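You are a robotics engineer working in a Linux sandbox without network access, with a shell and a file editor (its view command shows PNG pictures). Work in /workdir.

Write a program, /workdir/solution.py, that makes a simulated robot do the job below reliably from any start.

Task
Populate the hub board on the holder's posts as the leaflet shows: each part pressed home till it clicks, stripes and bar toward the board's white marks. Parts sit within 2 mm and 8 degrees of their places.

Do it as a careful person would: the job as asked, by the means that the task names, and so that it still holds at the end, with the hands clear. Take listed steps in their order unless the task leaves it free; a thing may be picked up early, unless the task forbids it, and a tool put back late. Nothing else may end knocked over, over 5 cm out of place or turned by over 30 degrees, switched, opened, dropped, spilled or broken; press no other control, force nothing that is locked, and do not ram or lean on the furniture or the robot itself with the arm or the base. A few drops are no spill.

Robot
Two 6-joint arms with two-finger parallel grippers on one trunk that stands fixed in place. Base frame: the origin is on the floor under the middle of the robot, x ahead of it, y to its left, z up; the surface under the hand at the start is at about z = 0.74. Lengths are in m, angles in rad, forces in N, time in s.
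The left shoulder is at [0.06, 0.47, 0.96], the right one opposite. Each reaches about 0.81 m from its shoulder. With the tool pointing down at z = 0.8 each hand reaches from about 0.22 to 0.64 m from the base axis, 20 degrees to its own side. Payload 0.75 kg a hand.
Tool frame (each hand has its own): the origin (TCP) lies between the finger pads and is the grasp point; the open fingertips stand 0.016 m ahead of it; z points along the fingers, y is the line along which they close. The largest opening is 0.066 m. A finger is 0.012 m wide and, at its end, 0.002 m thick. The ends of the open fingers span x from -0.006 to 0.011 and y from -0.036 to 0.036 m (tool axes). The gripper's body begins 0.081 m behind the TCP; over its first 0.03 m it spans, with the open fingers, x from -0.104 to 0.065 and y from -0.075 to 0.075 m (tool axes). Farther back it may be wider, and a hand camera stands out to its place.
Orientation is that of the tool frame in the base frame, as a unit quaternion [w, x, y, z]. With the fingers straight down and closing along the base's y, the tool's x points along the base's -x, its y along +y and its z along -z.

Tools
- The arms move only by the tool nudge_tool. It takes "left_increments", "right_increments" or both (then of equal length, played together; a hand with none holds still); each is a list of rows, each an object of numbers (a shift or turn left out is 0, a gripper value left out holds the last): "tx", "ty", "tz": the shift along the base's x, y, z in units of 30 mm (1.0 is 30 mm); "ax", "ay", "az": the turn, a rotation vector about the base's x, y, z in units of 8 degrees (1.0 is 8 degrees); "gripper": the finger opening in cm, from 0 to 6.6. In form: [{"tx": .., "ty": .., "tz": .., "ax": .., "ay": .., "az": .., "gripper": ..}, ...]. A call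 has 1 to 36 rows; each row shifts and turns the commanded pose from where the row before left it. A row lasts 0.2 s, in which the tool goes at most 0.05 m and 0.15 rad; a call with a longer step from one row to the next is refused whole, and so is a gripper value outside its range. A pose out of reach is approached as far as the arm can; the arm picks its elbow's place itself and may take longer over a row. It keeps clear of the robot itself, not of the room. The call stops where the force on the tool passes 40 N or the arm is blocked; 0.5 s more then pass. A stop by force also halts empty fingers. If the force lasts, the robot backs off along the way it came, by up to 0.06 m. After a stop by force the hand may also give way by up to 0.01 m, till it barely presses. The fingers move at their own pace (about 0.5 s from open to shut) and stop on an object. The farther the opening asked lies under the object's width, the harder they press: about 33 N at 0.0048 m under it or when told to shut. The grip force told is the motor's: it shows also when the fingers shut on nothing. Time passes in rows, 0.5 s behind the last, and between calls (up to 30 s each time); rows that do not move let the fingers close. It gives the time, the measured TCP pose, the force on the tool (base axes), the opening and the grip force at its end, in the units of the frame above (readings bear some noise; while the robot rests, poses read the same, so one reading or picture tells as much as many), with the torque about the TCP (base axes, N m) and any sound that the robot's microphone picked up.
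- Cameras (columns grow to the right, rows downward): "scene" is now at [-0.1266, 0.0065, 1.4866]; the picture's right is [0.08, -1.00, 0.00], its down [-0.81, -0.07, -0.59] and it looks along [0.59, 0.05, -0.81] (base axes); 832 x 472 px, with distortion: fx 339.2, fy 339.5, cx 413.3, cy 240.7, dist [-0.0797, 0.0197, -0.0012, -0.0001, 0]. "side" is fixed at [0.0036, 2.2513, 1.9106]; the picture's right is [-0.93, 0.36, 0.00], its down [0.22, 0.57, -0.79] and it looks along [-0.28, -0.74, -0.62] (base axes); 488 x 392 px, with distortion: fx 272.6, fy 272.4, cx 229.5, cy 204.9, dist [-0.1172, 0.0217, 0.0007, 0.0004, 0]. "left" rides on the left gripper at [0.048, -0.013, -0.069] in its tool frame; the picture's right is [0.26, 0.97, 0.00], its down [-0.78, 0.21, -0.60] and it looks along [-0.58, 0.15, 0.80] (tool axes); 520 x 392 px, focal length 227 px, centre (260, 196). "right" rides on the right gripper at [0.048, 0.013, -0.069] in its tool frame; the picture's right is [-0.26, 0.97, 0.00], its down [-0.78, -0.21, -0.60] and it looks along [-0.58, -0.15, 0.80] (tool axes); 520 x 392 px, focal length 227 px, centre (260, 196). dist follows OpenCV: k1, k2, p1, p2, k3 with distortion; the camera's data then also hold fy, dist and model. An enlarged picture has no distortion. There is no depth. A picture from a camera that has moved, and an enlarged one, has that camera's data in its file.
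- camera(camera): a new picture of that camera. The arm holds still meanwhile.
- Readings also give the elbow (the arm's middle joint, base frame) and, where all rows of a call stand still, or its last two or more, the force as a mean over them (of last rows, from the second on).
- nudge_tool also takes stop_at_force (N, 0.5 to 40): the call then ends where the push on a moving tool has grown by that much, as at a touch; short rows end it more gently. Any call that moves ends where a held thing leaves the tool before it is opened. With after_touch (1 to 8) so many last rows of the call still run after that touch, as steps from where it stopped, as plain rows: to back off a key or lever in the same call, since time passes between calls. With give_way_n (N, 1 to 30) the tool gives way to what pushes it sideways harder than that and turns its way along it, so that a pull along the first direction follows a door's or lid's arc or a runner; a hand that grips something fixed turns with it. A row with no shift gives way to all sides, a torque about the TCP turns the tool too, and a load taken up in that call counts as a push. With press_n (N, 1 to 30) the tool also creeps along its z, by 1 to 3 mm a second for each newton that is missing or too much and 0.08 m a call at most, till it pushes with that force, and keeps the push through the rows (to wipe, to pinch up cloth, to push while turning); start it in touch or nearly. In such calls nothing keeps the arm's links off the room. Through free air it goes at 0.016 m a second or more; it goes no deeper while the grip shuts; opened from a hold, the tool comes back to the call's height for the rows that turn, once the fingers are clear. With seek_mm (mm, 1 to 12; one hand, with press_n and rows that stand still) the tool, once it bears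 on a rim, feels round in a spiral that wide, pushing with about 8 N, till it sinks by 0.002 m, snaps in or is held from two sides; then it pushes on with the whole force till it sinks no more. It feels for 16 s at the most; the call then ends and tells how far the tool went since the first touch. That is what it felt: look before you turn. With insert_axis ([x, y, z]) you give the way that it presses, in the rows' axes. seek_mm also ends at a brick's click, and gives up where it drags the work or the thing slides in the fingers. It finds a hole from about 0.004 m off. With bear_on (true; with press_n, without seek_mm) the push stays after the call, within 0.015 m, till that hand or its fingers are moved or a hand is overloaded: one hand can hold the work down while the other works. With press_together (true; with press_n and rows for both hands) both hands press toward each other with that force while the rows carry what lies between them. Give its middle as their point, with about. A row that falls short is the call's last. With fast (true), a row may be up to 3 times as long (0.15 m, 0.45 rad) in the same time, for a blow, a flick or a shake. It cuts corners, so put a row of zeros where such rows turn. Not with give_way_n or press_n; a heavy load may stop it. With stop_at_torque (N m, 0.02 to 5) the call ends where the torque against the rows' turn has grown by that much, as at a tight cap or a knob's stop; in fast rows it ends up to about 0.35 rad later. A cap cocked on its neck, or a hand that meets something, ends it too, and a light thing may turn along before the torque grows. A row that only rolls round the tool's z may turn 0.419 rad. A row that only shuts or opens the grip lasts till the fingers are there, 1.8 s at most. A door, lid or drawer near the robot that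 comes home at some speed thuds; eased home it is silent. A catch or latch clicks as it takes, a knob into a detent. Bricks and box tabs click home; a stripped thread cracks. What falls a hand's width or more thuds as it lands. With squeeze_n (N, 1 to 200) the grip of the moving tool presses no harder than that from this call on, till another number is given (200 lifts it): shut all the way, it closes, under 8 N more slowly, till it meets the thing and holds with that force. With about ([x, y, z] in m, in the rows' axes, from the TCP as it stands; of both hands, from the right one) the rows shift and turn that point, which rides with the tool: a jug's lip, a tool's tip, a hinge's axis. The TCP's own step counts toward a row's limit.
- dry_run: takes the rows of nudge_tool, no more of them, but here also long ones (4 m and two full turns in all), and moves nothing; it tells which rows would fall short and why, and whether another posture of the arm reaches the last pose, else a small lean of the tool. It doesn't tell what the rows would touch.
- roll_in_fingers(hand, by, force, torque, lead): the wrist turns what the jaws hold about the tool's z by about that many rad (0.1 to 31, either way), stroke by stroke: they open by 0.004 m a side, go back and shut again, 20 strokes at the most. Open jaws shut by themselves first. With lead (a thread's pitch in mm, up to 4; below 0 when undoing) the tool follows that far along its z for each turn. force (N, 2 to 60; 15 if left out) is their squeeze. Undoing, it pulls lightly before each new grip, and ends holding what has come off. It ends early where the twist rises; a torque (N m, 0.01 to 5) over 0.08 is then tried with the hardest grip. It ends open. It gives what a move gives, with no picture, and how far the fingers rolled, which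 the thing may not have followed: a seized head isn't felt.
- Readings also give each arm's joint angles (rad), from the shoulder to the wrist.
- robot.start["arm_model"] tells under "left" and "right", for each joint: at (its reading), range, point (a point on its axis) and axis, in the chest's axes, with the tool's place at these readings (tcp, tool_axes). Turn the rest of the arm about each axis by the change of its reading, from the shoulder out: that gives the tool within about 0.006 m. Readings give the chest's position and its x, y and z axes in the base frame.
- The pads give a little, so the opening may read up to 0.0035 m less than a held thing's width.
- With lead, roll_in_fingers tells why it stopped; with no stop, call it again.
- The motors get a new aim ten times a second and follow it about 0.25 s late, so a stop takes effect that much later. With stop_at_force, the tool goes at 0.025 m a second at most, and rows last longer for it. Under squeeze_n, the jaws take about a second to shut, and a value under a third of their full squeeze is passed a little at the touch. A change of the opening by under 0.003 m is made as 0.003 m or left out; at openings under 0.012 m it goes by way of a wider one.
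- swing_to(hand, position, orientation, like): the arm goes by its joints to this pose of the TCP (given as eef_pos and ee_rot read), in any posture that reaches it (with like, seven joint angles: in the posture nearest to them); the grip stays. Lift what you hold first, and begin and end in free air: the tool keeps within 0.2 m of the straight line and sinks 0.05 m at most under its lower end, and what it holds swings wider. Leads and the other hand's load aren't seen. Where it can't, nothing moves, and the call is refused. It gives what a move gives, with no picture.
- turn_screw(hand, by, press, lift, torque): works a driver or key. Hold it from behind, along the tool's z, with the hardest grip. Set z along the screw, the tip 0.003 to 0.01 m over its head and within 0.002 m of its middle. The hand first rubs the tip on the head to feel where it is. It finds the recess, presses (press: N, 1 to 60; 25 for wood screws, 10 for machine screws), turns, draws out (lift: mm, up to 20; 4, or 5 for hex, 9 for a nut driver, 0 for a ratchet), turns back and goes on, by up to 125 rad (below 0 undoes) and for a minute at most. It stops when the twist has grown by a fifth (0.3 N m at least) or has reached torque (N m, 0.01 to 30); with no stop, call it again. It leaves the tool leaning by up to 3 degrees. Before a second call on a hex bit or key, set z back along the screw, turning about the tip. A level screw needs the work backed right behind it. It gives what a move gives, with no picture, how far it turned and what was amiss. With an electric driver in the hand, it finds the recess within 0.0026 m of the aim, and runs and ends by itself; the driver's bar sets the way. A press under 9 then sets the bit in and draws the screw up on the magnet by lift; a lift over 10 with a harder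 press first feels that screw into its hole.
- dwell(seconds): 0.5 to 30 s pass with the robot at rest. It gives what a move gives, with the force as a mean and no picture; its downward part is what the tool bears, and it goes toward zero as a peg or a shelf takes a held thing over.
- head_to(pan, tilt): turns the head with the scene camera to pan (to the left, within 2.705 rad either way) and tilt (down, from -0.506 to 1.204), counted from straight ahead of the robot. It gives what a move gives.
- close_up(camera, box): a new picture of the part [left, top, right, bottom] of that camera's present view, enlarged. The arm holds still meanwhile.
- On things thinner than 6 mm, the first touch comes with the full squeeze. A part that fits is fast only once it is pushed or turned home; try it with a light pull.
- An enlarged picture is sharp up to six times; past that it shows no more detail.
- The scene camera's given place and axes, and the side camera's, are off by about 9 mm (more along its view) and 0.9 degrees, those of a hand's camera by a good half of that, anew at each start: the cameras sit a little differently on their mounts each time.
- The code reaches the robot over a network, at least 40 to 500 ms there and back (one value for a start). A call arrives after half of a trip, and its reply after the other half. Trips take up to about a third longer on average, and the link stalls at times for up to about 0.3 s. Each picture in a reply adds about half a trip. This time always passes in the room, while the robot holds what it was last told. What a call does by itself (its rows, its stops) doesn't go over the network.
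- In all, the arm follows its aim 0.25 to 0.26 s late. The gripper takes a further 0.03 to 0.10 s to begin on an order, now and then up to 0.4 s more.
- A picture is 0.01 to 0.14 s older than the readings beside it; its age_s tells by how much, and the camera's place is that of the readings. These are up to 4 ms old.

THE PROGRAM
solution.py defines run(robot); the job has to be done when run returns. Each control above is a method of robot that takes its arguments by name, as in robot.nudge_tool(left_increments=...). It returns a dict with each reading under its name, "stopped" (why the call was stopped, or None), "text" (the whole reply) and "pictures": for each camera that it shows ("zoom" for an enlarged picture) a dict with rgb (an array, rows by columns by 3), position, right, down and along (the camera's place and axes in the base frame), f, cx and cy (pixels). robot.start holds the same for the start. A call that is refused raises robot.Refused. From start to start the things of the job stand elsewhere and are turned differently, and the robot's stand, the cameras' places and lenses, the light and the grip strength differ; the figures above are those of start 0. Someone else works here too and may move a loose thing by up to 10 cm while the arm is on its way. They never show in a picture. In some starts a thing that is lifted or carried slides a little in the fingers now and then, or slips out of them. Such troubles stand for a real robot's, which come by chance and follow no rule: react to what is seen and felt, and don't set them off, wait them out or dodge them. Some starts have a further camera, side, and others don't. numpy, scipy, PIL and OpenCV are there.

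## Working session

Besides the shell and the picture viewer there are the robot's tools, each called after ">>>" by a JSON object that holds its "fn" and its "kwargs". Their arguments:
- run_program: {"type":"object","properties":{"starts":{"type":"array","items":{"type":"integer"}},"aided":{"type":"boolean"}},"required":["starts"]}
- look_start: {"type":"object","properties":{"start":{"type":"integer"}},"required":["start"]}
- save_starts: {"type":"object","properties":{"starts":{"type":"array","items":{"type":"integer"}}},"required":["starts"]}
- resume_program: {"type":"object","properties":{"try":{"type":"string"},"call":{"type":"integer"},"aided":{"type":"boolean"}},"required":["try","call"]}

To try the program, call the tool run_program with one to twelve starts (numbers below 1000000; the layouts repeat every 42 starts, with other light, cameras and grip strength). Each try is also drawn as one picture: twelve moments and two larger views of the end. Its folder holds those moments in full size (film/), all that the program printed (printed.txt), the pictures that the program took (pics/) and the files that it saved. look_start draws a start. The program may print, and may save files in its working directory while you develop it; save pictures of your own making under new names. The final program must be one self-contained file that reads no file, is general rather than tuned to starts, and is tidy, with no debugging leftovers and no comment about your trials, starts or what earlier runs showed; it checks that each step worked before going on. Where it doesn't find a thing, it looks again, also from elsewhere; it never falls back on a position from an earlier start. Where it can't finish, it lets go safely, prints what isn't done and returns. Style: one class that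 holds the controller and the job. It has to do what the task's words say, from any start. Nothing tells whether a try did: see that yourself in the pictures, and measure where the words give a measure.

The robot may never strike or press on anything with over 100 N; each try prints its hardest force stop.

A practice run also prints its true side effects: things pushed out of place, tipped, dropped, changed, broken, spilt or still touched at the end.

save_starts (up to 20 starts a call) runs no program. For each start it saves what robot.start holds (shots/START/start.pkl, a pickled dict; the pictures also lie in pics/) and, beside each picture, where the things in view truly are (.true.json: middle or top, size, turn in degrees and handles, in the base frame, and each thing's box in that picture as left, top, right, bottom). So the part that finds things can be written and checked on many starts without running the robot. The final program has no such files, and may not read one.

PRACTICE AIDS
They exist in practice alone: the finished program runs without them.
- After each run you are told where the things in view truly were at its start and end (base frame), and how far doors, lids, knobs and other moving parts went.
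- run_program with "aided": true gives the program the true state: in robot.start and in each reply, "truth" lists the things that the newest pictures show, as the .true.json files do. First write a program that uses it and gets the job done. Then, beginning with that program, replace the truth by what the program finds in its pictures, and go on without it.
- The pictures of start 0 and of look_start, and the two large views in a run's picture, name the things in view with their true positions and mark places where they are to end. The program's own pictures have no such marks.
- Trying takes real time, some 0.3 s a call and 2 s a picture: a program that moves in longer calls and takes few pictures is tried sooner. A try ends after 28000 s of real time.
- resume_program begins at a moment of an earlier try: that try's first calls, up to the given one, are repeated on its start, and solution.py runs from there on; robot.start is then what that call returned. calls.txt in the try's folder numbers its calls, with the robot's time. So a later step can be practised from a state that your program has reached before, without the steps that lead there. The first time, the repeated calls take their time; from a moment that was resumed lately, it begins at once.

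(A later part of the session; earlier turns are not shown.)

```bash
cd /workdir; cat src/c_vision.py
```

```text
# ---------------------------------------------------------------- pictures
# A picture has rgb, a camera matrix K and the camera's pose. A view is a piece of it, seen square on
# and scaled to mm at a point of interest, with its edge elements.

def project(picture, points):
    p = apply(inverse(picture.camera), points) @ picture.K.T
    return p[..., :2] / p[..., 2:]


def on_plane(picture, pixels, height):
    rays = np.c_[pixels, np.ones(len(pixels))] @ (picture.camera[:3, :3] @ np.linalg.inv(picture.K)).T
    return picture.camera[:3, 3] + rays * (height - picture.camera[2, 3]) / rays[:, 2:]


def warp(picture, matrix, size, rgb=None):
    """The picture resampled by a map from new to old pixels, and where it has content."""
    rgb = picture.rgb.astype(np.float32) if rgb is None else rgb
    image = cv2.warpPerspective(rgb, matrix, size, flags=cv2.INTER_CUBIC | cv2.WARP_INVERSE_MAP,
                                borderMode=cv2.BORDER_REPLICATE)
    inside = cv2.warpPerspective(np.ones(rgb.shape[:2], np.uint8), matrix, size,
                                 flags=cv2.INTER_NEAREST | cv2.WARP_INVERSE_MAP)
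    return np.clip(image, 0, 255), cv2.erode(inside, np.ones((7, 7)))


def from_above(picture, plane, size):
    """A map of the picture on a plane, one pixel to the mm, with the plane's origin in its middle."""
    T = inverse(picture.camera) @ plane @ shift(np.r_[-np.array(size) / 2, 0])
    return warp(picture, picture.K @ T[:3, [0, 1, 3]], size)


def colour_match(rgb, colour):
    """From 1 where pixels have this colour to -1 where they do not."""
    r, g, b = np.moveaxis(rgb, -1, 0)
    total = r + g + b + 30
    value = {'red': lambda: np.minimum((r - g) / total - .17, .1 - (g - b) / total) / .04,
             'copper': lambda: np.minimum((r - g) / total - .12, (g - b) / total - .05) / .04,
             'blue': lambda: ((b - g) / total - .22) / .06,
             'mat': lambda: ((b - r) / total - .07) / .04,
             'yellow': lambda: np.minimum((g - b) / total - .15, (r - g) / total + .03) / .04,
             'green': lambda: ((g - np.maximum(r, b)) / total - .04) / .04,
             'black': lambda: np.log(330 / total) / .3}[colour]()
    return np.clip(value, -1, 1)


def view_of(picture, point, half=22., doubt=.4):
    """The view of what lies within half of a point; doubt tells how far its aim may be off."""
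    centre, n = picture.camera[:3, 3], 352
    camera, distance, pitch = frame(point - centre, picture.camera[:3, 0], centre), norm(point - centre), 2 * half / n
    K = np.array([[distance / pitch, 0, n / 2 - .5], [0, distance / pitch, n / 2 - .5], [0, 0, 1]])
    density, rgb = picture.K[0, 0] / K[0, 0], picture.rgb.astype(np.float32)
    if density > 1.2:
        rgb = cv2.GaussianBlur(rgb, (0, 0), .45 * density)
    image, inside = warp(picture, picture.K @ (inverse(picture.camera) @ camera)[:3, :3] @ np.linalg.inv(K), (n, n), rgb)
    blur = max(1., 1 / density)
    smooth = cv2.GaussianBlur(np.sqrt(image + 8), (0, 0), .9 * blur)
    gx, gy = (cv2.Sobel(smooth, -1, a, 1 - a) / 8 for a in (1, 0))
    xx, yy, xy = (gx * gx).sum(2), (gy * gy).sum(2), (gx * gy).sum(2)
    slope = np.sqrt(np.hypot(xx - yy, 2 * xy))
    row, column = np.nonzero((slope > .03 / blur) & (inside > 0))
    normal = direction(.5 * np.arctan2(2 * xy, xx - yy)[row, column])[:, :2]
    far_before, before, peak, after, far_after = (
        map_coordinates(slope, [row + o * normal[:, 1], column + o * normal[:, 0]], order=1)
        for o in (-3.5 * blur, -1, 0, 1, 3.5 * blur))
    sharp = (peak - np.minimum(far_before, far_after)) * blur
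    keep = (peak > before) & (peak >= after) & (sharp > max(.05, 3 * np.median(slope) * blur)) & (sharp > .45 * peak * blur)
    offset = (before - after) / (2 * (before + after - 2 * peak) - 1e-9)
    points = (np.c_[column, row] + offset[:, None] * normal - n / 2 + .5) * pitch
    return Record(camera=camera, distance=distance, half=half, pitch=pitch, image=image.astype(np.uint8), inside=inside,
                  points=np.vstack([points[keep], (999, 999)]), normals=np.vstack([normal[keep], (1, 0)]),
                  strength=np.r_[np.sqrt(np.minimum(sharp[keep] / .25, 1)), 0], trees={}, doubt=doubt,
                  screens=placed(inverse(camera), picture.screens))


def sample(view, layer, uv):
    index = np.clip(((uv + view.half) / view.pitch).astype(int), 0, len(layer) - 1)
    return layer[index[..., 1], index[..., 0]]


def in_view(view, points):
    seen = apply(inverse(view.camera), points)
    return seen[..., :2] / seen[..., 2:] * view.distance


def within(corners, points, margin):
    """Whether points of a plane lie in the hull of some corners, widened by a margin."""
    sides = ConvexHull(corners).equations
    return (points @ sides[:, :2].T + sides[:, 2]).max(1) < margin


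def busyness(view, points):
    """The length of the edges round each point, as far as they do not all run the same way."""
    weight = np.exp(-cdist(in_view(view, points), view.points, 'sqeuclidean') / 72) * view.strength * view.pitch
    return weight.sum(1) - np.abs(weight @ (view.normals @ [1, 1j]) ** 2)


def in_sight(view, uv):
    return (np.abs(uv).max(-1) < view.half) * sample(view, view.inside, uv)


def nearest_edge(view, uv, normals, scale):
    """Distance to, and index of, the view's nearest edge element of like direction."""
    def key(p, n):
        return np.concatenate([p, scale * (n[..., :1] ** 2 - n[..., 1:] ** 2), 2 * scale * n[..., :1] * n[..., 1:]], -1)
    if scale not in view.trees:
        view.trees[scale] = cKDTree(key(view.points, view.normals))
    distance, index = view.trees[scale].query(key(uv, normals), distance_upper_bound=2 * scale)
    return np.minimum(distance, 99), np.minimum(index, len(view.points) - 1)


def behind_solids(solids, points, rays):
    """Whether the rays from these points run into one of a model's solids."""
    hidden, skin = np.zeros(points.shape[:-1], bool), .12
    rays = np.where(np.abs(rays) < 1e-6, 1e-6, rays)
    for x, y, bottom, top, a, b in solids:
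        p = points - np.float32([x, y, (bottom + top) / 2])
        halves = {2: (top - bottom) / 2, 0: a, 1: b} if b else {2: (top - bottom) / 2}
        spans = [(-p[..., i] / rays[..., i], (half - skin) / np.abs(rays[..., i])) for i, half in halves.items()]
        if not b:
            flat = (rays[..., :2] ** 2).sum(-1)
            middle = -(p * rays)[..., :2].sum(-1) / flat
            square = middle ** 2 - ((p[..., :2] ** 2).sum(-1) - (a - skin) ** 2) / flat
            spans.append((middle, np.sign(square) * np.sqrt(np.abs(square))))
        hidden |= np.min([m + w for m, w in spans], 0) > np.maximum(np.max([m - w for m, w in spans], 0), 0)
    return hidden


def behind_screens(screens, eye, points, skin=.25):
    """Whether points are hidden from an eye by a convex screen such as a finger."""
    rays = (points - eye).astype(np.float32)
    hidden = np.zeros(rays.shape[:-1], bool)
    for normals, offsets in screens:
        slope = rays @ normals.T.astype(np.float32)
        cut = (offsets - skin - eye @ normals.T).astype(np.float32) / np.where(np.abs(slope) < 1e-6, 1e-6, slope)
        hidden |= np.minimum(np.where(slope > 0, cut, 9).min(-1), .994) > np.where(slope < 0, cut, 0).max(-1)
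    return hidden


def draw(model, T, view):
    """Places, normals, visible weights and camera coordinates of a model's edges at the poses T."""
    edges, local = model.edges, (inverse(view.camera) @ T).astype(np.float32)
    rays = inverse(local)[:, None, :3, 3].astype(np.float32) - edges[:, :3]
    points = edges[:, :3] + edges[:, 6:7] * unit(np.cross(edges[:, 3:6], rays))
    seen = points @ local[:, :3, :3].transpose(0, 2, 1) + local[:, None, :3, 3]
    tangent = edges[:, 3:6] @ local[:, :3, :3].transpose(0, 2, 1)
    uv = seen[..., :2] / seen[..., 2:]
    along = tangent[..., :2] - uv * tangent[..., 2:]
    hidden = behind_solids(model.solids, points, rays) | behind_screens(view.screens, ORIGIN, seen)
    weight = edges[:, 7] * norm(along) * ~hidden
    facing = (unit(edges[model.plain:, :3] * [1, 1, 0]) * unit(rays[:, model.plain:])).sum(-1)
    weight[:, model.plain:] *= np.clip(3 * facing - .6, 0, 1)
    return uv * view.distance, unit(along)[..., ::-1] * [-1, 1], weight, seen


def paint_score(model, T, views):
    """How well the model's patches of colour agree with the views; white and dim count against the first patch."""
    score = np.zeros(len(T))
    for view in views:
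        local, base = inverse(view.camera) @ T, None
        for colour, weight, patch in model.paint:
            seen, normals = apply(local, patch[:, :3]), patch[:, 3:] @ local[:, :3, :3].transpose(0, 2, 1)
            uv = seen[..., :2] / seen[..., 2:] * view.distance
            facing = np.maximum(-(normals * unit(seen)).sum(-1) - .2, 0)
            facing = facing * in_sight(view, uv) * ~behind_screens(view.screens, ORIGIN, seen, -.4)
            rgb = sample(view, view.image, uv).astype(float)
            level = np.log(rgb.min(-1) + 10)
            if base is None:
                match, base = colour_match(rgb, colour), ((facing * level).sum(1) + 1.2) / (facing.sum(1) + .3)
            else:
                match = np.clip((level - base[:, None] - .45) / .3, -1, 1)
                match = match if colour == 'white' else -2 * np.maximum(match, 0)
            score += weight * (facing * match).sum(1) / np.maximum(facing.sum(1), .15 * len(patch))
    return score


def refine(model, T, views, widths=(1, 1, .6, .6, .35, .35, .2, .2), doubt=None):
    """Draw the poses T onto the views' edges; doubt is their covariance (turn, then shift).

    The results come best first, each with its score and the share of its edges that were found.
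    """
    start, T, n = T, T.copy(), 6 + 2 * len(views)
    prior = np.diag(np.r_[np.zeros(6), np.repeat([(.15 / view.doubt) ** 2 for view in views], 2)])
    prior = np.tile(prior, (len(T), 1, 1))
    if doubt is not None:
        prior[:, :6, :6] = .15 ** 2 * np.linalg.inv(doubt)
    state = np.zeros((len(T), n))
    for width in np.multiply(widths, max(views[0].pitch / .15, 1)):
        middle = apply(T, model.middle)
        state[:, :6] = np.c_[twist(T @ inverse(start)), middle - apply(start, model.middle)]
        A, b = prior + np.diag([20.] * 3 + [.5] * (n - 3)), -(prior @ state[..., None])[..., 0]
        found = total = 0
        for i, view in enumerate(views):
            uv, normals, weight, seen = draw(model, T, view)
            uv = uv + state[:, None, 6 + 2 * i:8 + 2 * i]
            weight = weight * in_sight(view, uv)
            distance, index, use = np.full(weight.shape, 99.), np.zeros(weight.shape, int), weight > 0
            distance[use], index[use] = nearest_edge(view, uv[use], normals[use], max(1.5 * width, .4))
            pull = np.exp(-.5 * (distance / width) ** 2) * view.strength[index] * weight
            across = np.concatenate([normals, -(normals * uv).sum(-1, keepdims=True) / view.distance], -1)
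            across = across * view.distance / seen[..., 2:] @ view.camera[:3, :3].T
            J = np.zeros(weight.shape + (n,))
            J[..., :3], J[..., 3:6] = np.cross(apply(view.camera, seen) - middle[:, None], across), across
            J[..., 6 + 2 * i:8 + 2 * i] = normals
            A += (J * pull[..., None]).transpose(0, 2, 1) @ J
            b += np.einsum('hn,hnj->hj', pull * ((view.points[index] - uv) * normals).sum(-1), J)
            found, total = found + pull.sum(1), total + weight.sum(1)
        step = np.linalg.solve(A, b[..., None])[..., 0]
        T, state = shift(step[:, 3:6]) @ about(turn(step[:, :3]), middle) @ T, state + step
    score = found - .25 * total + paint_score(model, T, views) - 20 * np.einsum('hi,hij,hj->h', state, prior, state)
    return [Record(pose=T[i], score=score[i], share=found[i] / (total[i] + 1e-6), length=total[i])
            for i in np.argsort(-score)]


def search(model, T, views, reach, cell=.75, keep=16):
    """The most promising of the poses T, each shifted by up to reach to where it fits best."""
    k = int(np.ceil(reach / cell))
    steps = np.stack(grid(*[np.arange(-k, k + 1)] * 3), -1)
    steps = steps[norm(steps) <= k]
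    scores = -.1 * norm(steps).astype(np.float32)
    for view in views:
        n = int(2 * view.half / cell)
        uv = np.stack(np.meshgrid(*[(np.arange(n) + .5) * cell - view.half] * 2), -1)
        shape, turns = (8, n, n, 2), direction(np.arange(8) * np.pi / 8)[:, None, None, :2]
        distance, index = nearest_edge(view, np.broadcast_to(uv, shape), np.broadcast_to(turns, shape), cell * 4 / 3)
        field = (np.exp(-.5 * (distance / cell) ** 2) * view.strength[index] - .3) * in_sight(view, uv)
        field = np.pad(field.astype(np.float32), ((0, 0), (k, k), (k, k)))
        windows = np.lib.stride_tricks.sliding_window_view(field, (2 * k + 1,) * 2, (1, 2)).reshape(8 * n * n, -1)
        uv, normals, weight, _ = draw(model, T, view)
        i, j = np.nonzero(weight * (np.abs(uv).max(-1) < view.half))
        x, y = np.clip(((uv[i, j] + view.half) / cell).astype(int), 0, n - 1).T
        way = np.round(np.arctan2(normals[i, j, 1], normals[i, j, 0]) * 8 / np.pi).astype(int) % 8
        template = sparse.csr_matrix((weight[i, j].astype(np.float32), (i, (way * n + y) * n + x)), (len(T), 8 * n * n))
        x, y = np.round(steps @ view.camera[:3, :2]).astype(int).T + k
        scores = scores + (template @ windows)[:, y * (2 * k + 1) + x]
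    T = shift(steps[scores.argmax(1)] * cell) @ T
    chosen = []
    for i in np.argsort(-scores.max(1) - paint_score(model, T, views))[:40 * keep]:
        if len(chosen) < keep and all(np.sum(T[i, :3, :3] * T[j, :3, :3]) < 2.92 for j in chosen):
            chosen.append(i)
    return T[chosen]


def register(view, model, T, reach):
    """The shift of a view, across its line of sight, by which a model shows in it; and the edge length found."""
    uv, normals, weight, _ = (a[0] for a in draw(model, T[None], view))
    use = weight * in_sight(view, uv) > 0
    uv, normals, weight = uv[use], normals[use], weight[use]
    cell = max(.25, reach / 7)
    steps = np.stack(grid(*[np.arange(-reach, reach + .01, cell)] * 2), -1)[:, None]
    distance, index = nearest_edge(view, uv + steps, np.broadcast_to(normals, (len(steps),) + uv.shape), 2 * cell)
    offset = steps[np.argmax(np.exp(-.5 * (distance / cell) ** 2) * view.strength[index] @ weight), 0]
    for width in (cell, cell / 2, cell / 2, .15 + cell / 9, .1 + cell / 9):
        distance, index = nearest_edge(view, uv + offset, normals, max(2 * width, .4))
        pull = np.exp(-.5 * (distance / width) ** 2) * view.strength[index] * weight
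        error = ((view.points[index] - uv - offset) * normals).sum(1)
        offset = offset + np.linalg.solve(normals.T * pull @ normals + .2 * np.eye(2), normals.T @ (pull * error))
    return view.camera[:3, :2] @ offset, np.linalg.eigvalsh(normals.T * pull @ normals)[0]


def track(model, T, views, reach, doubt):
    """The fit next to a pose, which first slides, as level as may be, to where the views show it."""
    seen = np.cumsum([register(view, model, T, reach)[0] for view in views], 0)
    across = np.cumsum([view.camera[:3, :2] @ view.camera[:3, :2].T for view in views], 0) + np.diag([0, 0, .01])
    return refine(model, shift([*np.linalg.solve(across, seen[..., None])[..., 0], ORIGIN]) @ T, views, doubt=doubt)[0]


def identify(views, point, kinds, leaning):
    """The best fit of a part of one of these kinds that lies, or may also lean, near a point."""
    fits = [Record(score=-np.inf, share=0)]
    for kind in kinds:
        colour, model, T = PARTS[kind].colour, part_model(kind), resting_attitudes(kind)
        if not colour or max((colour_match(view.image.astype(float), colour) > 0).mean() for view in views) > .003:
            if leaning:
                T = np.concatenate([T, pose(Rotation.random(1500, random_state=0).as_matrix())])
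            fit = refine(model, search(model, shift(point - middle_of(kind, T)) @ T, views, 9), views)[0]
            if fit.share > .44:
                T = search(model, shift(middle_of(kind, fit.pose) - middle_of(kind, T)) @ T, views, 6, keep=8)
                fit = refine(model, np.concatenate([T, lookalikes(kind, fit.pose)]), views)[0]
            fits.append(Record(kind=kind, pose=fit.pose, score=fit.score / len(views), share=fit.share))
    return max(fits, key=lambda fit: fit.score)


def dark_spots(picture, radius):
    level = np.log(picture.rgb.astype(np.float32).sum(2) + 20)
    level = cv2.GaussianBlur(level, (0, 0), max(.7, .45 * radius))
    disc = cv2.getStructuringElement(cv2.MORPH_ELLIPSE, (2 * int(2 * radius) + 3,) * 2)
    depth = cv2.morphologyEx(level, cv2.MORPH_CLOSE, disc) - level
    floor = np.maximum(3 * cv2.blur(depth, (int(16 * radius) + 1,) * 2), .22)
    y, x = np.add(np.nonzero(((depth == cv2.dilate(depth, np.ones((3, 3)))) & (depth > floor))[3:-3, 3:-3]), 3)
    sides = ((depth[y, x - 1], depth[y, x + 1]), (depth[y - 1, x], depth[y + 1, x]))
    return np.c_[x, y] + np.stack([(a - b) / (2 * (a + b - 2 * depth[y, x]) - 1e-6) for a, b in sides], -1)


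def find_holes(picture, holes, plate):
    """The camera's pose in the frame of a plate that lies roughly as given, from its pattern of holes."""
    local = Record(camera=inverse(plate) @ picture.camera, K=picture.K)
    spots = dark_spots(picture, .7 * picture.K[0, 0] / inverse(local.camera)[2, 3])
    flat = on_plane(local, spots, 0)[:, :2]
    flat, guesses, best = flat[norm(flat) < 110], [], None
    if len(flat) < 12:
        return None
    for angle, scale in product(np.radians(np.arange(-9, 10, 1.5)), np.arange(.82, 1.19, .03)):
        pattern = scale * apply(spin(EZ, angle), holes)
        steps = (flat[:, None] - pattern[:, :2]).reshape(-1, 2)
        cells = (steps[np.abs(steps).max(1) < 40] // 2 + 20).astype(int) @ [40, 1]
        votes = cv2.blur(np.bincount(cells, minlength=1600).reshape(40, 40).astype(np.float32), (2, 2))
        peaks = (votes * (votes == cv2.dilate(votes, np.ones((9, 9))))).ravel()
        guesses += [(peaks[i], pattern + np.r_[2 * np.array(divmod(i, 40)) - 40, 0]) for i in np.argsort(-peaks)[:3]]
    tree, seen_from = cKDTree(spots), inverse(local.camera)
    for _, pattern in sorted(guesses, key=lambda guess: -guess[0])[:60]:
        uv, r, t = project(local, pattern), twist(seen_from)[:, None], seen_from[:3, 3:].copy()
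        for gate in (7, 5, 4, 3, 2, 1.2, 1.2):
            distance, index = tree.query(uv)
            near = distance < gate
            if near.sum() < 12:
                break
            _, r, t = cv2.solvePnP(holes[near], spots[index[near]], picture.K, None, r, t, True)
            uv = cv2.projectPoints(holes, r, t, picture.K, None)[0][:, 0]
        else:
            score = np.exp(-2 * distance ** 2).sum()
            if score > (best.score if best else .6 * len(holes)):
                best = Record(score=score, camera=inverse(shift(t[:, 0]) @ turn(r[:, 0])), centre=holes[near].mean(0))
    return best


def find_corners(picture, colour, size, near, extent=(800, 640)):
    """The corners of a rectangle of this colour and size that lies in the plane of the pose near, or None."""
    image, inside = from_above(picture, near, extent)
    mask = cv2.morphologyEx(((colour_match(image, colour) > 0) * inside).astype(np.uint8), cv2.MORPH_OPEN, np.ones((3, 3)))
    mask, found = cv2.morphologyEx(mask, cv2.MORPH_CLOSE, np.ones((5, 5))), []
    for contour in cv2.findContours(mask, cv2.RETR_EXTERNAL, cv2.CHAIN_APPROX_NONE)[0]:
        centre, sides, angle = cv2.minAreaRect(contour)
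        quarters = round(angle / 90)
        sides = np.roll(sides, quarters)
        misfit = np.abs(sides / size - 1).max()
        if misfit < .13:
            found.append((misfit, shift([*centre, 0]) @ spin(EZ, np.radians(angle - 90 * quarters)), sides, contour[:, 0]))
    if not found:
        return None
    _, T, sides, contour = min(found, key=lambda plate: plate[0])
    points, lines = apply(inverse(T), np.c_[contour, 0 * contour[:, 0]])[:, :2], []
    for axis, sign in ((1, -1), (0, 1), (1, 1), (0, -1)):
        along, out = points[:, 1 - axis], sign * points[:, axis]
        slope, level = grid(np.linspace(-.06, .06, 41), sides[axis] / 2 - np.arange(0, 14, .5))
        best = np.argmax(np.exp(-(out - level[:, None] - slope[:, None] * along) ** 2).sum(1))
        lines.append(np.r_[np.roll([sign, -slope[best]], axis), -level[best] - .5])
    corners = np.cross(np.roll(lines, 1, 0), lines)
    return apply(near @ shift(np.r_[-np.array(extent) / 2, 0]) @ T, corners / corners[:, 2:] - EZ)


def plate_pose(corners):
    return frame(EZ, corners[1] + corners[2] - corners[0] - corners[3], corners.mean(0))


def camera_by_corners(picture, seen, true):
    """The pose from which a picture was taken, given where it seems to show some corners and where they are."""
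    start = inverse(picture.camera)
    _, r, t = cv2.solvePnP(true, project(picture, seen), picture.K, None, twist(start)[:, None], start[:3, 3:].copy(), True)
    return inverse(shift(t[:, 0]) @ turn(r[:, 0]))


def find_clutter(picture, mat, size):
    """The outlines of large things that lie on the table beside the mat."""
    image, inside = from_above(picture, mat, size)
    u, v = np.abs(np.meshgrid(*[np.arange(n) - n / 2 for n in size]))
    beside = (inside > 0) & (u > MAT_SIZE[0] / 2 + 8) & (v < 215)
    level = np.log(cv2.GaussianBlur(image, (0, 0), 2) + 15)
    level -= np.median(level[beside & (u < MAT_SIZE[0] / 2 + 70)], 0)
    mask = (beside & (np.ptp(level, axis=2) > .35)).astype(np.uint8)
    mask = cv2.morphologyEx(cv2.morphologyEx(mask, cv2.MORPH_OPEN, np.ones((7, 7))), cv2.MORPH_CLOSE, np.ones((5, 5)))
    contours = [c[:, 0] for c in cv2.findContours(mask, cv2.RETR_EXTERNAL, cv2.CHAIN_APPROX_SIMPLE)[0] if cv2.contourArea(c) > 1500]
    return [apply(mat, np.c_[c - np.array(size) / 2, 0 * c[:, 0]]) for c in contours]


def shades(picture, plane, size):
    """A map of a picture on a plane, in logarithms and with its colours stressed; and where it has content."""
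    image, inside = from_above(picture, plane, size)
    level = np.log(cv2.GaussianBlur(image, (0, 0), .8) + 15)
    return level + 1.5 * (level - level.mean(2, keepdims=True)), inside


def odd_spots(picture, plane, size):
    """A map of how much each place on a plane differs from the lines of background that run through it."""
    level, inside = shades(picture, plane, size)
    odd = np.min([norm(level - median_filter(level, shape)) for shape in ((51, 1, 1), (1, 51, 1))], 0)
    return cv2.GaussianBlur(np.minimum(odd, .5) * inside, (0, 0), 2.5)


def changed_spots(before, after, plane, size):
    """A map of how much each place on a plane differs between two pictures from the same camera."""
    change = cv2.GaussianBlur(shades(after, plane, size)[0] - shades(before, plane, size)[0], (0, 0), 1.2)
    return cv2.GaussianBlur(np.minimum(norm(change), .5), (0, 0), 2.5)
```

```bash
cd /workdir; cat dev/wrap.py; cat dev/driver.py; cat tmp/a1.py; cat tmp/z8.py
```

```text
"""dev wrapper: logs calls/pictures, checkpoints"""
import sys,os,traceback; sys.path.insert(0,'/workdir/dev')
from dbg import *
import main
class Counted:
    def __init__(s,robot,n=0): s._r=robot; s.n=n; s.start=robot.start; s.Refused=robot.Refused; s.last=robot.start
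    def __getattr__(s,k):
        f=getattr(s._r,k)
        def g(**kw):
            r=f(**kw); s.n+=1; s.last=r; return r
        return g
def fmt(T): return '%s h%.0f'%(np.round(T[:3,3],1),np.degrees(heading(T)))
class Dev(HubAssembler):
    def __init__(s,robot,ck=None):
        s.moves=[]; s.t0=time.time(); s.L=open('log.txt','w',buffering=1); s.depth=0; s.fits=[]; s.keep=True
        if ck:
            n,st=pickle.load(open(ck,'rb')); s.robot=Counted(robot,n); s.__dict__.update({'last_survey':None,**st}); s.map_room(); s.head=HubAssembler.picture(s,'scene')
        else: super().__init__(Counted(robot))
        for name in('refine',):
            f=getattr(main,name); f=getattr(f,'orig',f)
            def g(model,T,views,*a,f=f,**k):
                r=f(model,T,views,*a,**k); s.fits.append((model,r[0],views)); s.fits=s.fits[-20:]; return r
            g.orig=f; setattr(main,name,g)
    def log(s,*a): print('%d t%.0f'%(s.robot.n,s.reply['t']),*a,file=s.L)
    def picture(s,camera,point=None,span=None):
        if time.time()-s.t0>7300: raise KeyboardInterrupt('real time')
        p=super().picture(camera,point,span); p.hand=camera; p.n=s.robot.n; p.point=point; p.truth=s.robot.last.get('truth')
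        if camera in HANDS: p.tool=s.tool(camera); p.gap=s.arms[camera].gap; p.tools={h:(s.tool(h),s.arms[h].gap,copy.deepcopy(s.arms[h].part)) for h in HANDS}
        if s.keep: pickle.dump(p,open('p%04d.pkl'%p.n,'wb'))
        return p
    def send(s,hand,aims=(),gap=None,rest=0):
        a=s.arms[hand]; q0=a.q.copy(); aim0=a.aim.copy()
        try: super().send(hand,aims,gap,rest)
        finally:
            s.moves.append(dict(n=s.robot.n,t=s.reply['t'],h=hand,q0=q0,aim0=aim0,aims=np.array(aims),q=a.q.copy(),F=a.force,gap=a.gap,tool=s.tool(hand),bias=a.bias))
            for l in s.reply['text'].split('\n'):
                if not l.startswith(('t:','left_','right_','chest','head','left joints allow','right joints allow','stops so far')): s.log('TEXT',l[:300])
    def settle(s,hand,T,way,tol,*a):
        n=len(s.moves)
        try: return super().settle(hand,T,way,tol,*a)
        finally: s.log('  settle',hand[0],tol,' '.join('%.1f,%.1f,%.1f'%tuple(apply(m['tool'],TIP)-apply(T,TIP)) for m in s.moves[n:]))
    def shot(s,tag,fit=None):
        model,f,views=fit or s.fits[-1]
        cv2.imwrite('f%04d_%s.jpg'%(s.robot.n,tag),np.hstack([np.vstack([v.image[...,::-1],overlay(v,[(model,f.pose)])]) for v in views]))
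    def examine(s,point,kinds):
        s.fits=[]; r,b=super().examine(point,kinds)
        best=sorted(s.fits,key=lambda f:-f[1].score/len(f[2]))
        name={id(part_model(k)):k for k in PARTS}
        s.log('examine',point.round(),r and '%s %s %s beside %.2f'%(r.kind,middle_of(r.kind,r.pose).round(1),r.pose[2,:3].round(2),b.strength),' '.join('%s:%.0f/%.2f'%(name[id(m)],f.score/len(v),f.share) for m,f,v in best[:3]))
        if best: s.shot('ex',best[0])
        s.fits=[]
        return r,b
    def sight_board(s,b): r=super().sight_board(b); s.log('board',r is not None and (fmt(r),r[2,:2].round(3))); return r
    def sight_holder(s): r=super().sight_holder(); s.log('holder',fmt(r),s.fits[-1][1].share); s.shot('holder'); return r
    def fit_fingers(s,h): super().fit_fingers(h); F=s.arms[h].fingers; s.log('fingers',h,apply(F,TIP)-TIP,twist(F),[round(f[1].share,2) for f in s.fits[-2:]]); s.shot('fing')
    def fit_hold(s,hand,views,*a):
        p=s.arms[hand].part; h0=p.hold.copy(); n=len(s.fits); r=super().fit_hold(hand,views,*a); f=s.fits[-1][1]
        s.log('  hold'+'B'*len(a),hand[0],p.kind,r,'views',len(views),'share %.2f len %.0f'%(f.share,f.length),'d',middle_of(p.kind,p.hold)-middle_of(p.kind,h0),'rot',twist(p.hold@inverse(h0)),'mid',middle_of(p.kind,p.hold),'gap %.1f'%s.arms[hand].gap,'bite',np.ravel(bite(p.kind,p.hold[None])))
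        cv2.imwrite('f%04d_hold.jpg'%s.robot.n,np.hstack([np.vstack([v.image[...,::-1],overlay(v,[(part_model(p.kind),s.tool(hand)@p.hold if r else f.pose),(finger_model(s.arms[hand].gap),s.tool(hand))]+[(board_model(s.filled),s.plates['board'])]*(v.doubt==.08))]) for v in views])); return r
    def pick_up(s,plan):
        k=plan.pick; s.log('PICK',plan.hand,plan.part.kind,middle_of(plan.part.kind,plan.part.pose).round(),'cost %.1f own %.1f'%(plan.cost,k.cost),'rough'*plan.rough,'tilt %.0f'%np.degrees(np.arccos(-k.tool[2,2])),'hz %.2f'%k.hold[2,2],'w',k.width,k.travel,'bite',np.ravel(bite(plan.part.kind,k.hold[None])))
        super().pick_up(plan)
    def close_on(s,hand,T,width,*a):
        if s.fits: s.log('  last fit %.2f'%s.fits[-1][1].share); s.shot('close')
        try: super().close_on(hand,T,width,*a)
        finally: s.log('  closed gap %.1f for %.1f'%(s.arms[hand].gap,width),'err',apply(inverse(T)@s.tool(hand),TIP)-TIP,twist(inverse(T)@s.tool(hand)))
    def put_down(s,hand): s.log('PUT',hand); super().put_down(hand)
    def hand_over(s,g,m): s.log('HANDOVER from',g,'cost %.1f offer %.1f'%(m.cost,m.offer.cost),'at',s.tool(g,m.q)[:3,3].round(),'w',m.offer.width); super().hand_over(g,m)
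    def insert(s,hand,seat,o):
        s.log('INSERT',hand,seat,'cost %.1f tilt %.0f q3 %.2f'%(o.cost,np.degrees(np.arccos(-o.tool[2,2])),s.solve(hand,o.tool)[2]),'travel',o.travel); super().insert(hand,seat,o); s.log('  inserted',seat in s.filled,len(s.filled))
    def measure_at_seat(s,hand,seat,*a):
        b=s.plates['board']; s.fits=[]
        try: return super().measure_at_seat(hand,seat,*a)
        finally:
            D=inverse(b)@s.plates['board']; O=min((inverse(T)@s.tool(hand)@s.arms[hand].part.hold for T in s.seat_poses(seat)),key=lambda D:norm(twist(D)))
            s.log('  board d',D[:3,3],twist(D)*1e3,'share',s.fits and round(s.fits[0][1].share,2),'| tips',apply(O,-pin_length(seat[0])*EZ),'rot',twist(O))
    def feel_in(s,hand,home,w):
        n=len(s.moves); p=s.arms[hand].part
        try: super().feel_in(hand,home,w)
        finally: s.log('  feel',' '.join('%.1f,%.1f,%.1f/%.0f/%.0fN'%(*(apply(m['tool']@p.hold,-pin_length(p.kind)*EZ)-home[:3,3]),1e3*twist(inverse(home)@m['tool']@p.hold)[2],m['F'][2]) for m in s.moves[n:]))
    def press(s,hand,point,way,*k):
        n=len(s.moves); a=apply(s.tool(hand),point)
        try: super().press(hand,point,way,*k)
        finally: s.log('  press way %.1f'%way,' '.join('%.1f,%.1f,%.1f/%.0fN'%(*(apply(m['tool'],point)-a),m['F'][2]) for m in s.moves[n:]))
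    def persist(s,tries,step,*a):
        def f(*a):
            try: return step(*a)
            except (RuntimeError,ValueError,s.robot.Refused) as e:
                s.log('TROUBLE',e)
                if type(e) is not RuntimeError: s.log(traceback.format_exc())
                raise
            finally:
                if s.robot.n!=getattr(s,'lastck',-1): s.lastck=s.robot.n; s.checkpoint(step.__name__)
        super().persist(tries,f,*a)
    def survey(s,*a):
        n=len(s.loose); s.log('SURVEY',a and a[1:]); super().survey(*a); s.log('  surveyed',n,'->',len(s.loose),dict(s.missing())); return True
    def comb(s,points,wanted):
        if s.missing().keys()&wanted: s.log('COMB',len(points),np.round(points[0]),wanted)
        super().comb(points,wanted)
    def press_on_top(s,*a): s.log('TOP PRESS'); super().press_on_top(*a)
    def advance(s,seat):
        if getattr(s,'lastseat',None)!=seat: s.lastseat=seat; s.log('STAGE',seat,dict(s.missing()))
        return super().advance(seat)
    def inspect(s):
        s.log('STAGE inspect'); n=len(s.filled)
        try: super().inspect()
        finally: s.log('  inspected',n,len(s.filled))
    def calibrate(s): s.log('STAGE calibrate'); return super().calibrate()
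    def explore(s,limit=7000,seats=None):
        import shutil; shutil.copy('/workdir/dev/main.py','main_used.txt'); s.deadline=limit
        try:
            if seats is None: s.assemble()
            else:
                for seat in s.open_seats()[:seats]: s.persist(36,s.advance,seat)
        except Exception: s.log(traceback.format_exc()); s.checkpoint('err'); print('CRASH')
        s.log('END',len(s.filled)); print('filled',len(s.filled))
    def state(s): return {k:v for k,v in s.__dict__.items() if k not in('robot','L','moves','t0','fits','depth','keep','reliefs','ground','head','last_survey')}
    def checkpoint(s,name):
        pickle.dump((s.robot.n,s.state()),open('ck_%04d_%s.pkl'%(s.robot.n,name),'wb')); pickle.dump(s.moves,open('moves.pkl','wb'))
        s.log('CK real %.0f'%(time.time()-s.t0))
import copy
import sys; sys.path.insert(0,'/workdir/dev')
from wrap import *
def run(robot): Dev(robot).explore()
import sys; sys.path.insert(0,'/workdir/dev')
from dbg import *
run=sys.argv[1]; ims=[]
for n in map(int,sys.argv[2:]):
    p=pic(run,n); T,gap,part=p.tools[p.hand]
    v=view_of(p,p.point,25,.1); m=part_model(part.kind)
    spread=doubt([.06,.2,.06],[1.5,.4,1.5],T)
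    for a in np.arange(-.32,.4,.08):
        h=about(spin(EY,a),middle_of(part.kind,part.hold))@part.hold
        S=search(m,(T@h)[None],[v],4,keep=1)
        f=refine(m,S,[v],doubt=spread)[0]; H=inverse(T)@f.pose
        print(n,'%.2f'%a,'score %.1f share %.2f len %.0f paint %.1f'%(f.score,f.share,f.length,paint_score(m,f.pose[None],[v])[0]),twist(H@inverse(part.hold)),middle_of(part.kind,H)-middle_of(part.kind,part.hold))
        if abs(a)<.01 or abs(a-.24)<.01: ims.append(overlay(v,[(m,f.pose)],2)[100:500])
    ims.append(cv2.resize(v.image[...,::-1],None,fx=2,fy=2,interpolation=cv2.INTER_CUBIC)[100:500])
show(ims,2)
import sys,glob,pickle,re,copy; sys.path.insert(0,'/workdir/dev')
from dbg import *
import main
class Fake(HubAssembler):
    def __init__(s): pass
    def tool(s,h,q=None): return s.T
def run(c,**k):
    squeeze=k.pop('squeeze',FIRM)
    pass
    main.part_model.cache_clear()
    j=Fake(); j.T=c.T; j.arms={'h':Record(part=copy.deepcopy(c.part),gap=c.gap,squeeze=squeeze)}; j.plates={'board':c.board}
    ok=j.fit_hold('h',c.views); P=c.T@j.arms['h'].part.hold; O=min((inverse(H)@P for H in j.seat_poses(c.seat)),key=lambda D:norm(twist(D)))
    B=spin(EZ,np.radians(c.b['yaw'])); d=apply(inverse(c.board),middle_of(c.seat[0],P))-apply(inverse(B),1e3*(np.array(c.t['centre'])-c.b['centre']))-[0,0,3.6]
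    return [ok,*d,(c.t['yaw']-c.b['yaw']-np.degrees(twist(O)[2])+45)%90-45,c.t['tilt']-np.degrees(np.arccos(O[2,2])),*apply(O,-pin_length(c.seat[0])*EZ)],P
if __name__=='__main__':
    V=eval(sys.argv[1])
    for kind in sys.argv[2:]:
        F=sorted(glob.glob('tmp/seat/%s_*'%kind)); rows=[]; good=[]
        for f in F:
            c=pickle.load(open(f,'rb')); rows.append([run(c,**dict(v))[0] for v in V]); good.append(c.good and c.tips[2]<-2)
        a=np.array(rows); good=np.array(good); pickle.dump((F,a,good),open('tmp/z8_%s.pkl'%kind,'wb')); print(kind,len(a),good.sum())
        for i,v in enumerate(V):
            b=a[:,i]; ok=b[:,0]>0; r=b[ok]; r[:,3]-=np.median(r[:,3]); d=norm(r[:,1:4])
            print('  ok %.3f  pos med %.2f >1.5: %d | yaw q90 %.1f >4: %d >7: %d | tilt q90 %.1f >5: %d >10: %d | tips rms'%(ok.mean(),np.median(d),(d>1.5).sum(),np.quantile(abs(r[:,4]),.9),(abs(r[:,4])>4).sum(),(abs(r[:,4])>7).sum(),np.quantile(abs(r[:,5]),.9),(abs(r[:,5])>5).sum(),(abs(r[:,5])>10).sum()),np.sqrt((b[good,6:8]**2).mean(0)),v,flush=True)
```

```bash
cd /workdir; cat src/d_plan.py; sed -n 1,130p src/b_kit.py
```

```text
# ---------------------------------------------------------------- room for the hands
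# A relief is a map of the height of whatever stands on the table, one cell to the mm.

RELIEF_CORNER, RELIEF_SIZE = np.array([100, -560]), (800, 1120)
FINGER_ROOM = ((3., 0, 5.), (4., 1, 2.), (6., 2, .5), (9., 3, 0.))      # travel of the fingers, margin, cost
TIP_CLEARANCE = .85


def footprint(T, size):
    return apply(T, np.array([(-1, -1, 0), (1, -1, 0), (1, 1, 0), (-1, 1, 0)]) * np.r_[size[:2], 0] / 2)


def raise_relief(relief, points, height):
    cells = cv2.convexHull(np.round((points[:, :2] - RELIEF_CORNER)[:, ::-1]).astype(np.int32))
    x, y, w, h = cv2.boundingRect(np.clip(cells, 0, np.array(RELIEF_SIZE[::-1], np.int32) - 1))
    patch = cv2.fillConvexPoly(np.zeros((h, w), np.float32), cells - np.int32([x, y]), float(height))
    np.maximum(relief[y:y + h, x:x + w], patch, out=relief[y:y + h, x:x + w])


def widened(relief, radius):
    return cv2.dilate(relief, cv2.getStructuringElement(cv2.MORPH_ELLIPSE, (2 * radius + 1,) * 2))


def height_at(relief, points):
    x, y = (np.clip((points[..., i] - RELIEF_CORNER[i] + .5).astype(int), 0, RELIEF_SIZE[i] - 1) for i in (0, 1))
    return relief[x, y]


def headroom(relief, T, points):
    """How far points that ride with each of the poses stay above the relief."""
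    points = apply(T.astype(np.float32), points.astype(np.float32))
    return (points[..., 2] - height_at(relief, points)).min(-1)


# ---------------------------------------------------------------- holds
# A hold is a part's pose in the tool's frame. A set of holds has, for each, the width between the fingers and a cost.

def hold_set(holds, width, cost):
    return Record(hold=holds, width=np.broadcast_to(width, len(holds)), cost=np.broadcast_to(cost, len(holds)))


def subset(holds, index):
    return Record(**{name: values[index] for name, values in vars(holds).items()})


def joined(sets):
    return Record(**{name: np.concatenate([vars(one)[name] for one in sets]) for name in vars(sets[0])})


def with_cost(holds, cost, **fields):
    """Those holds whose cost stays finite with this added."""
    holds = Record(**{**vars(holds), **fields, 'cost': holds.cost + cost})
    return subset(holds, holds.cost < np.inf)


def with_slant(holds):
    """The holds, also slanted to either side by as much as the fingers toe in; that adds some reach."""
    return joined([with_cost(holds, 12 * abs(angle), hold=about(spin(EX, angle), TIP) @ holds.hold)
                   for angle in (0, -FLARE_INNER, FLARE_INNER)])


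def width_in(kind, holds):
    """The width of a part between the fingers."""
    return np.round(2 * np.ptp(apply(holds, hull_points(kind))[..., 1], axis=-1)) / 2


def squared(kind, holds):
    """The holds with the part's sides laid flat on the pads, where they nearly are."""
    across = holds[:, 1, :3]
    side = unit(across * [1, 1, 0]) * (np.abs(across[:, 2:]) < .24) if PARTS[kind].round else np.trunc(1.03 * across)
    return about(turn(np.cross((holds[:, :3, :3] @ side[..., None])[..., 0], EY)), middle_of(kind, holds)) @ holds


def bite(kind, holds):
    """The area of a part that the pads surely cover, and how far its middle lies beside the part's axis."""
    part, steps = PARTS[kind], np.linspace(-.43, .43, 7)
    core = np.array(part.size) * ((0, 0, 1) if part.round else {'chip': (1, 1, .5), 'crystal': (.8, .6, 1)}.get(kind, 1))
    points = np.unique(np.stack(grid(steps, steps, np.linspace(-.95, -.05, 10)), -1) * core, axis=0) + part.size[2] * EZ
    x, _, z = np.moveaxis(apply(holds.astype(np.float32), points.astype(np.float32)), -1, 0)
    back = TIP_END - z
    inside = np.min([back, x - TIP_LOW + FLARE_LOW * back, TIP_HIGH + FLARE_HIGH * back - x], 0)
    weight = np.clip((inside - 1) / 2 if part.round else (inside - .3) / 1.2, 0, 1)
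    across = np.cross(holds[:, 1, :3], EZ)
    area = weight.mean(1) * core[2] * np.maximum(np.abs(across) @ core, 4)
    return area, np.abs((weight @ points * across).sum(1)) / (weight.sum(1) + 1e-6)


def bite_cost(kind, holds):
    area = bite(kind, holds)[0]
    return np.where(area > 4, 20 / (area + 1e-6), np.inf)


@lru_cache(None)
def hold_family(kind, quarter):
    """The holds that squeeze a part along its x axis (quarter 0) or along its y axis (quarter 1)."""
    size = PARTS[kind].size
    low = CHIP_SPACER if kind == 'chip' else 0
    pitch, across, depth = grid(np.radians(np.arange(-180, 180, 10)), np.arange(-7.5, 8, 1.5), np.linspace(-.6, 1.2, 13))
    extent = np.maximum(np.abs(np.sin(pitch)) * size[1 - quarter] + np.abs(np.cos(pitch)) * (size[2] - low), 4.5) / 2
    holds = inverse(frame(-EZ, EY, (size[2] + low) / 2 * EZ) @ spin(EZ, -quarter * np.pi / 2) @ spin(EY, pitch)
                    @ shift(np.outer(across, EX) + np.outer(depth * extent, EZ) - TIP))
    return with_cost(hold_set(holds, size[quarter], 0.), bite_cost(kind, holds), aside=bite(kind, holds)[1])


def one_hold(kind, hold):
    area, aside = bite(kind, hold[None])
    return with_cost(hold_set(hold[None], width_in(kind, hold), 0.), 20 / (area + 2), aside=aside)


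def square_holds(kind, angles, keep=lambda holds: slice(None)):
    """The holds that squeeze a part along directions at these angles from its x axis."""
    sets = []
    for angle in angles:
        quarter = 0 if PARTS[kind].round else round(angle / (np.pi / 2)) % 2
        family = hold_family(kind, quarter)
        family = subset(family, keep(family))
        family.hold = family.hold @ spin(EZ, quarter * np.pi / 2 - angle)
        sets.append(family)
    return joined(sets)


def squeeze_angles(kind, count=24):
    count = count if PARTS[kind].round else 4
    return np.arange(count) * 2 * np.pi / count


def pressing_cost(holds):
    """What it costs that a part is held at a slant, or beside its axis, when it is pressed home."""
    slant = np.arccos(np.clip(-holds.hold[:, 2, 2], -1, 1))
    return np.where(slant < 1.2, (holds.aside / 2.2) ** 2 + 25 * np.maximum(slant - .7, 0) ** 2, np.inf)


def wobbly(kind, width):
    """Whether a part is held by rounded ends, between which a hard grip makes it roll over."""
    return (kind == 'crystal') & (width > 7)


@lru_cache(None)
def upright_holds(kind):
    """The holds from above that suit pressing a part home."""
    holds = square_holds(kind, squeeze_angles(kind), lambda holds: (holds.aside < 2.2) & (holds.hold[:, 2, 2] < -.55) & (
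        np.arange(len(holds.cost)) % (3 if PARTS[kind].round else 1) == 0))
    return with_slant(holds) if kind == 'chip' else holds


def picking_holds(kind, T):
    """The square holds by which a part at this pose can be taken from above."""
    angles = squeeze_angles(kind, 12)
    if PARTS[kind].round and abs(T[2, 2]) < .95:
        angles = np.arctan2(T[2, 1], T[2, 0]) + np.array([-1, 1]) * np.pi / 2
    holds = square_holds(kind, angles)
    tools = T @ inverse(holds.hold)
    holds = with_cost(holds, np.where((tools[:, 2, 2] < -.45) & (np.abs(tools[:, 2, 1]) < .6), 4 * tools[:, 2, 1] ** 2, np.inf))
    return with_slant(holds) if kind == 'chip' else holds


def level_tools(headings, pitches):
    """Orientations of the tool with the fingers side by side, leaning by each pitch toward each heading."""
    angle, pitch = grid(headings, pitches)
    return spin(EZ, angle) @ frame(-EZ, -EX) @ spin(EY, pitch)


def board_holds():
    """The holds across the board's two headers."""
    tools = level_tools((0, np.pi), np.radians(np.arange(-65, 66, 5)))
    places = np.r_[CHIP_SEAT, 2.6] + np.outer(np.abs(tools[:, 2, 0]) * (TIP_HIGH - TIP_LOW) / 2, EZ)
    return with_slant(hold_set(inverse(shift(places) @ tools @ shift(-TIP)), 2 * HEADER_OFFSET + HEADER_SIZE[1], 0.))


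def crossing_cost(hold, width, others):
    """What it costs one hand to take a part by each of the other holds while the second has this hold of it."""
    T = hold @ inverse(others.hold)
    balls = BALLS[2:, :3], BALLS[2:, 3]
    room = np.where(T[:, 2, 2] < .2, gap_between(balls, (apply(T, balls[0]), balls[1])) - 5, -1)
    for other_width in np.unique(others.width):
        live = np.flatnonzero((others.width == other_width) & (room > 0))
        for D, a, b in ((T[live], width, other_width), (inverse(T[live]), other_width, width)):
            skin = apply(D.astype(np.float32), finger_skin(b - 1, 7.).astype(np.float32))
            room[live] = np.minimum(room[live], distance_to(finger_solids(a - 1, 7.), skin).min(-1))
    return np.where(room > .9, 3 * np.maximum(1 - room / 3.5, 0) ** 2, np.inf)


def hold_guesses(kind, gap):
    """Holds, centred between the fingertips, that agree with the opening that the fingers came to."""
    pitch, angle = grid(np.radians(np.arange(0, 360, 6)), squeeze_angles(kind, 18))
    holds = shift(TIP) @ inverse(spin(EZ, angle) @ frame(-EZ, EY, PARTS[kind].size[2] / 2 * EZ) @ spin(EY, pitch))
    misfit = np.abs(width_in(kind, holds) - 1 - gap)
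    return holds[misfit < misfit.min() + 1.5]


# ---------------------------------------------------------------- the kit

TABLE, MAT_TOP, FOAM_TOP, HOLDER_TOP, BOARD_ON_RISERS, BOARD_ON_POSTS = 740., 750., 757.8, 753., 765.6, 768.4
SAFE_HEIGHT = 800.          # the hand's outline stays above this while it swings
MAT_SIZE, FOAM_SIZE, HOLDER_SIZE, BOARD_SIZE = (440, 300), (112, 116), (150, 140), (120, 110)
BOARD_START, HOLDER_PLACE = (-150, 75), (0, 30)
RISER_SIZE, RISER_PLACES = (12, 84), ((-178, 75), (-122, 75))
FOAM_PLACE = {'left foam': (-150, -72), 'right foam': (150, -40)}
FOAM_SEATS = {'left foam': 'fuse usb fuse host fuse small_cap usb small_cap fuse',
              'right foam': 'fuse coil usb jack chip small_cap small_cap usb fuse'}
POSTS = np.array([(u, v, 0.) for u in (-55, 55) for v in (-50, 50)])
HEADER_SIZE, HEADER_OFFSET, CHIP_SEAT = (21.4, 3., 8.5), 7.62, (0, 40)


def pair(x):
    return [(-x, 0), (x, 0)]


# size: the body; pins and fine: places of the long and the short pins; hole: radii of a long pin and its hole;
# outline: what the board prints round the seat; turns: how many ways round the part may sit.
PARTS = {name: Record(**{'round': False, 'fine': [], 'turns': 1, 'colour': None, **data}) for name, data in dict(
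    chip=dict(size=(22, 19, 4.1), pins=[(2.54 * (i - 3.5), s * HEADER_OFFSET) for i in range(8) for s in (-1, 1)],
              hole=(.34, .5), outline=(23.8, 20.8), colour='green'),
    crystal=dict(size=(10.3, 4, 13), pins=pair(2.44), hole=(.37, .65), outline=(12.6, 5.9), turns=2),
    fuse=dict(size=(8.4, 4, 8.55), pins=pair(2.54), hole=(.38, .65), outline=(9.9, 5.8), turns=2, colour='red'),
    small_cap=dict(size=(7.8, 7.8, 12.25), pins=pair(1.75), hole=(.35, .65), outline=(5.7,), round=True, colour='blue'),
    coil=dict(size=(12, 12, 14), pins=pair(3.75), hole=(.42, .65), outline=(6.75,), round=True, turns=2,
              colour='copper'),
    large_cap=dict(size=(12.2, 12.2, 20.3), pins=pair(2.5), hole=(.4, .65), outline=(7.95,), round=True,
                   colour='black'),
    jack=dict(size=(10.05, 10, 14.1), pins=pair(3.2) + [(0, 3.2)], hole=(.68, .9), outline=(11.5, 11.4),
              colour='black'),
    host=dict(size=(12, 10.9, 15.55), pins=pair(5.4), fine=list(product((-1.25, 1.25), (1.2, 3.4))),
              hole=(.64, .9), outline=(13.4, 12.3)),
    usb=dict(size=(14.25, 6.2, 14.5), pins=pair(6.5), fine=[(x, 2) for x in (-3.5, -1, 1, 3.5)],
             hole=(.55, .9), outline=(15.4, 7.3)),
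).items()}
KEYED = ('jack', 'host', 'usb')
PIN_LENGTH, FINE_LENGTH, CHIP_PIN_LENGTH, CHIP_SPACER = 4.35, 3.5, 5.5, 2.5

COLUMNS = (-42, -14, 14, 42)
STEPS = [[('chip', *CHIP_SEAT), ('crystal', 0, 16)],
         [('fuse', u, -23) for u in COLUMNS],
         [('small_cap', u, -4) for u in COLUMNS],
         [('coil', 30, 17), ('large_cap', -30, 17)],
         [('jack', 37, 41), ('host', -37, 41)],
         [('usb', u, -42) for u in COLUMNS]]
SEATS = [seat for step in STEPS for seat in step]


def pin_length(kind):
    return CHIP_PIN_LENGTH if kind == 'chip' else PIN_LENGTH


def seat_pose(seat):
    """Where a part sits when it is home, in the board's frame."""
    kind, u, v = seat
    return shift([u, v, HEADER_SIZE[2] if kind == 'chip' else 0])


def hole_pattern(seats):
    return np.array([(u + x, v + y, 0) for kind, u, v in seats for x, y in PARTS[kind].pins + PARTS[kind].fine])


HOLES = {name: hole_pattern([(kind, 40 * (i % 3 - 1), 42 * (1 - i // 3)) for i, kind in enumerate(kinds.split())])
         for name, kinds in FOAM_SEATS.items()}
HOLES['board on risers'] = HOLES['board'] = hole_pattern(SEATS[1:])

# ---------------------------------------------------------------- edge models
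# An edge element is a row: place (3), tangent (3), radius if it is the limb of a rounded shape, weight.


def line(a, b, weight=1., limb=0., step=1.2):
    a, b = np.array(a, float), np.array(b, float)
    n = max(1, round(norm(b - a) / step))
    along = (np.arange(n) + .5) / n
    return np.c_[a + along[:, None] * (b - a), np.tile([*unit(b - a), limb, weight * norm(b - a) / n], (n, 1))]


def limbs(a, b, radius, weight=1.):
    return np.vstack([line(a, b, weight, side * radius, 1.) for side in (-1, 1)])


def ring(radius, centre, weight=1., arc=(0, 2 * np.pi), step=1.2):
    length = radius * (arc[1] - arc[0])
    n = max(round(length / step), round(1.3 * (arc[1] - arc[0])))
    angle = arc[0] + (np.arange(n) + .5) * (arc[1] - arc[0]) / n
    return np.c_[centre + radius * direction(angle), direction(angle + np.pi / 2),
                 np.tile([0, weight * length / n], (n, 1))]


def rectangle(size, centre, weight=1., step=1.4):
    corners = [centre + np.array([i * size[0], j * size[1], 0]) / 2 for i, j in ((-1, -1), (1, -1), (1, 1), (-1, 1))]
    return np.vstack([line(corners[i - 1], corners[i], weight, step=step) for i in range(4)])


def box(size, foot=ORIGIN, weight=1., bevel=0.):
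    corners = np.stack(grid((-1, 1), (-1, 1), (-1, 1)), -1) * (np.array(size) / 2 - bevel) + foot + size[2] / 2 * EZ
    ends = [(corners[i], corners[i | bit]) for i in range(8) for bit in (1, 2, 4) if not i & bit]
    return np.vstack([limbs(a, b, bevel, weight) if bevel else line(a, b, weight, step=1.4) for a, b in ends])


def pin_edges(places, radius, length, weight):
    edges = np.vstack([limbs((x, y, .4 - length), (x, y, -.3), radius, weight) for x, y in places])
    edges[:, 6] *= np.clip((edges[:, 2] + length) / 2.2 + .25, 0, 1)
    return edges


def block(size, foot=ORIGIN):
    """An upright box as a solid: x, y, bottom, top, half width, half depth (0 for a cylinder)."""
    return foot[0], foot[1], foot[2], foot[2] + size[2], size[0] / 2, size[1] / 2


def edge_model(edges, solids=(), middle=ORIGIN, paint=(), stripe=()):
    """Edges that the solids can hide; those of a stripe, printed round the z axis, also fade toward the limb."""
    return Record(edges=np.vstack([*edges, *stripe]).astype(np.float32), plain=sum(map(len, edges)), solids=solids,
                  middle=np.array(middle, float), paint=paint)


def sleeve(radius, angles, heights):
    """Points on a cylinder, each with its normal."""
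    angle, z = grid(angles, heights)
    return np.c_[radius * direction(angle) + np.outer(z, EZ), direction(angle)]


def faces(size, foot=ORIGIN):
    """Points on a box, each with its normal."""
    a, b = grid((-.6, 0, .6), (-.6, 0, .6))
```

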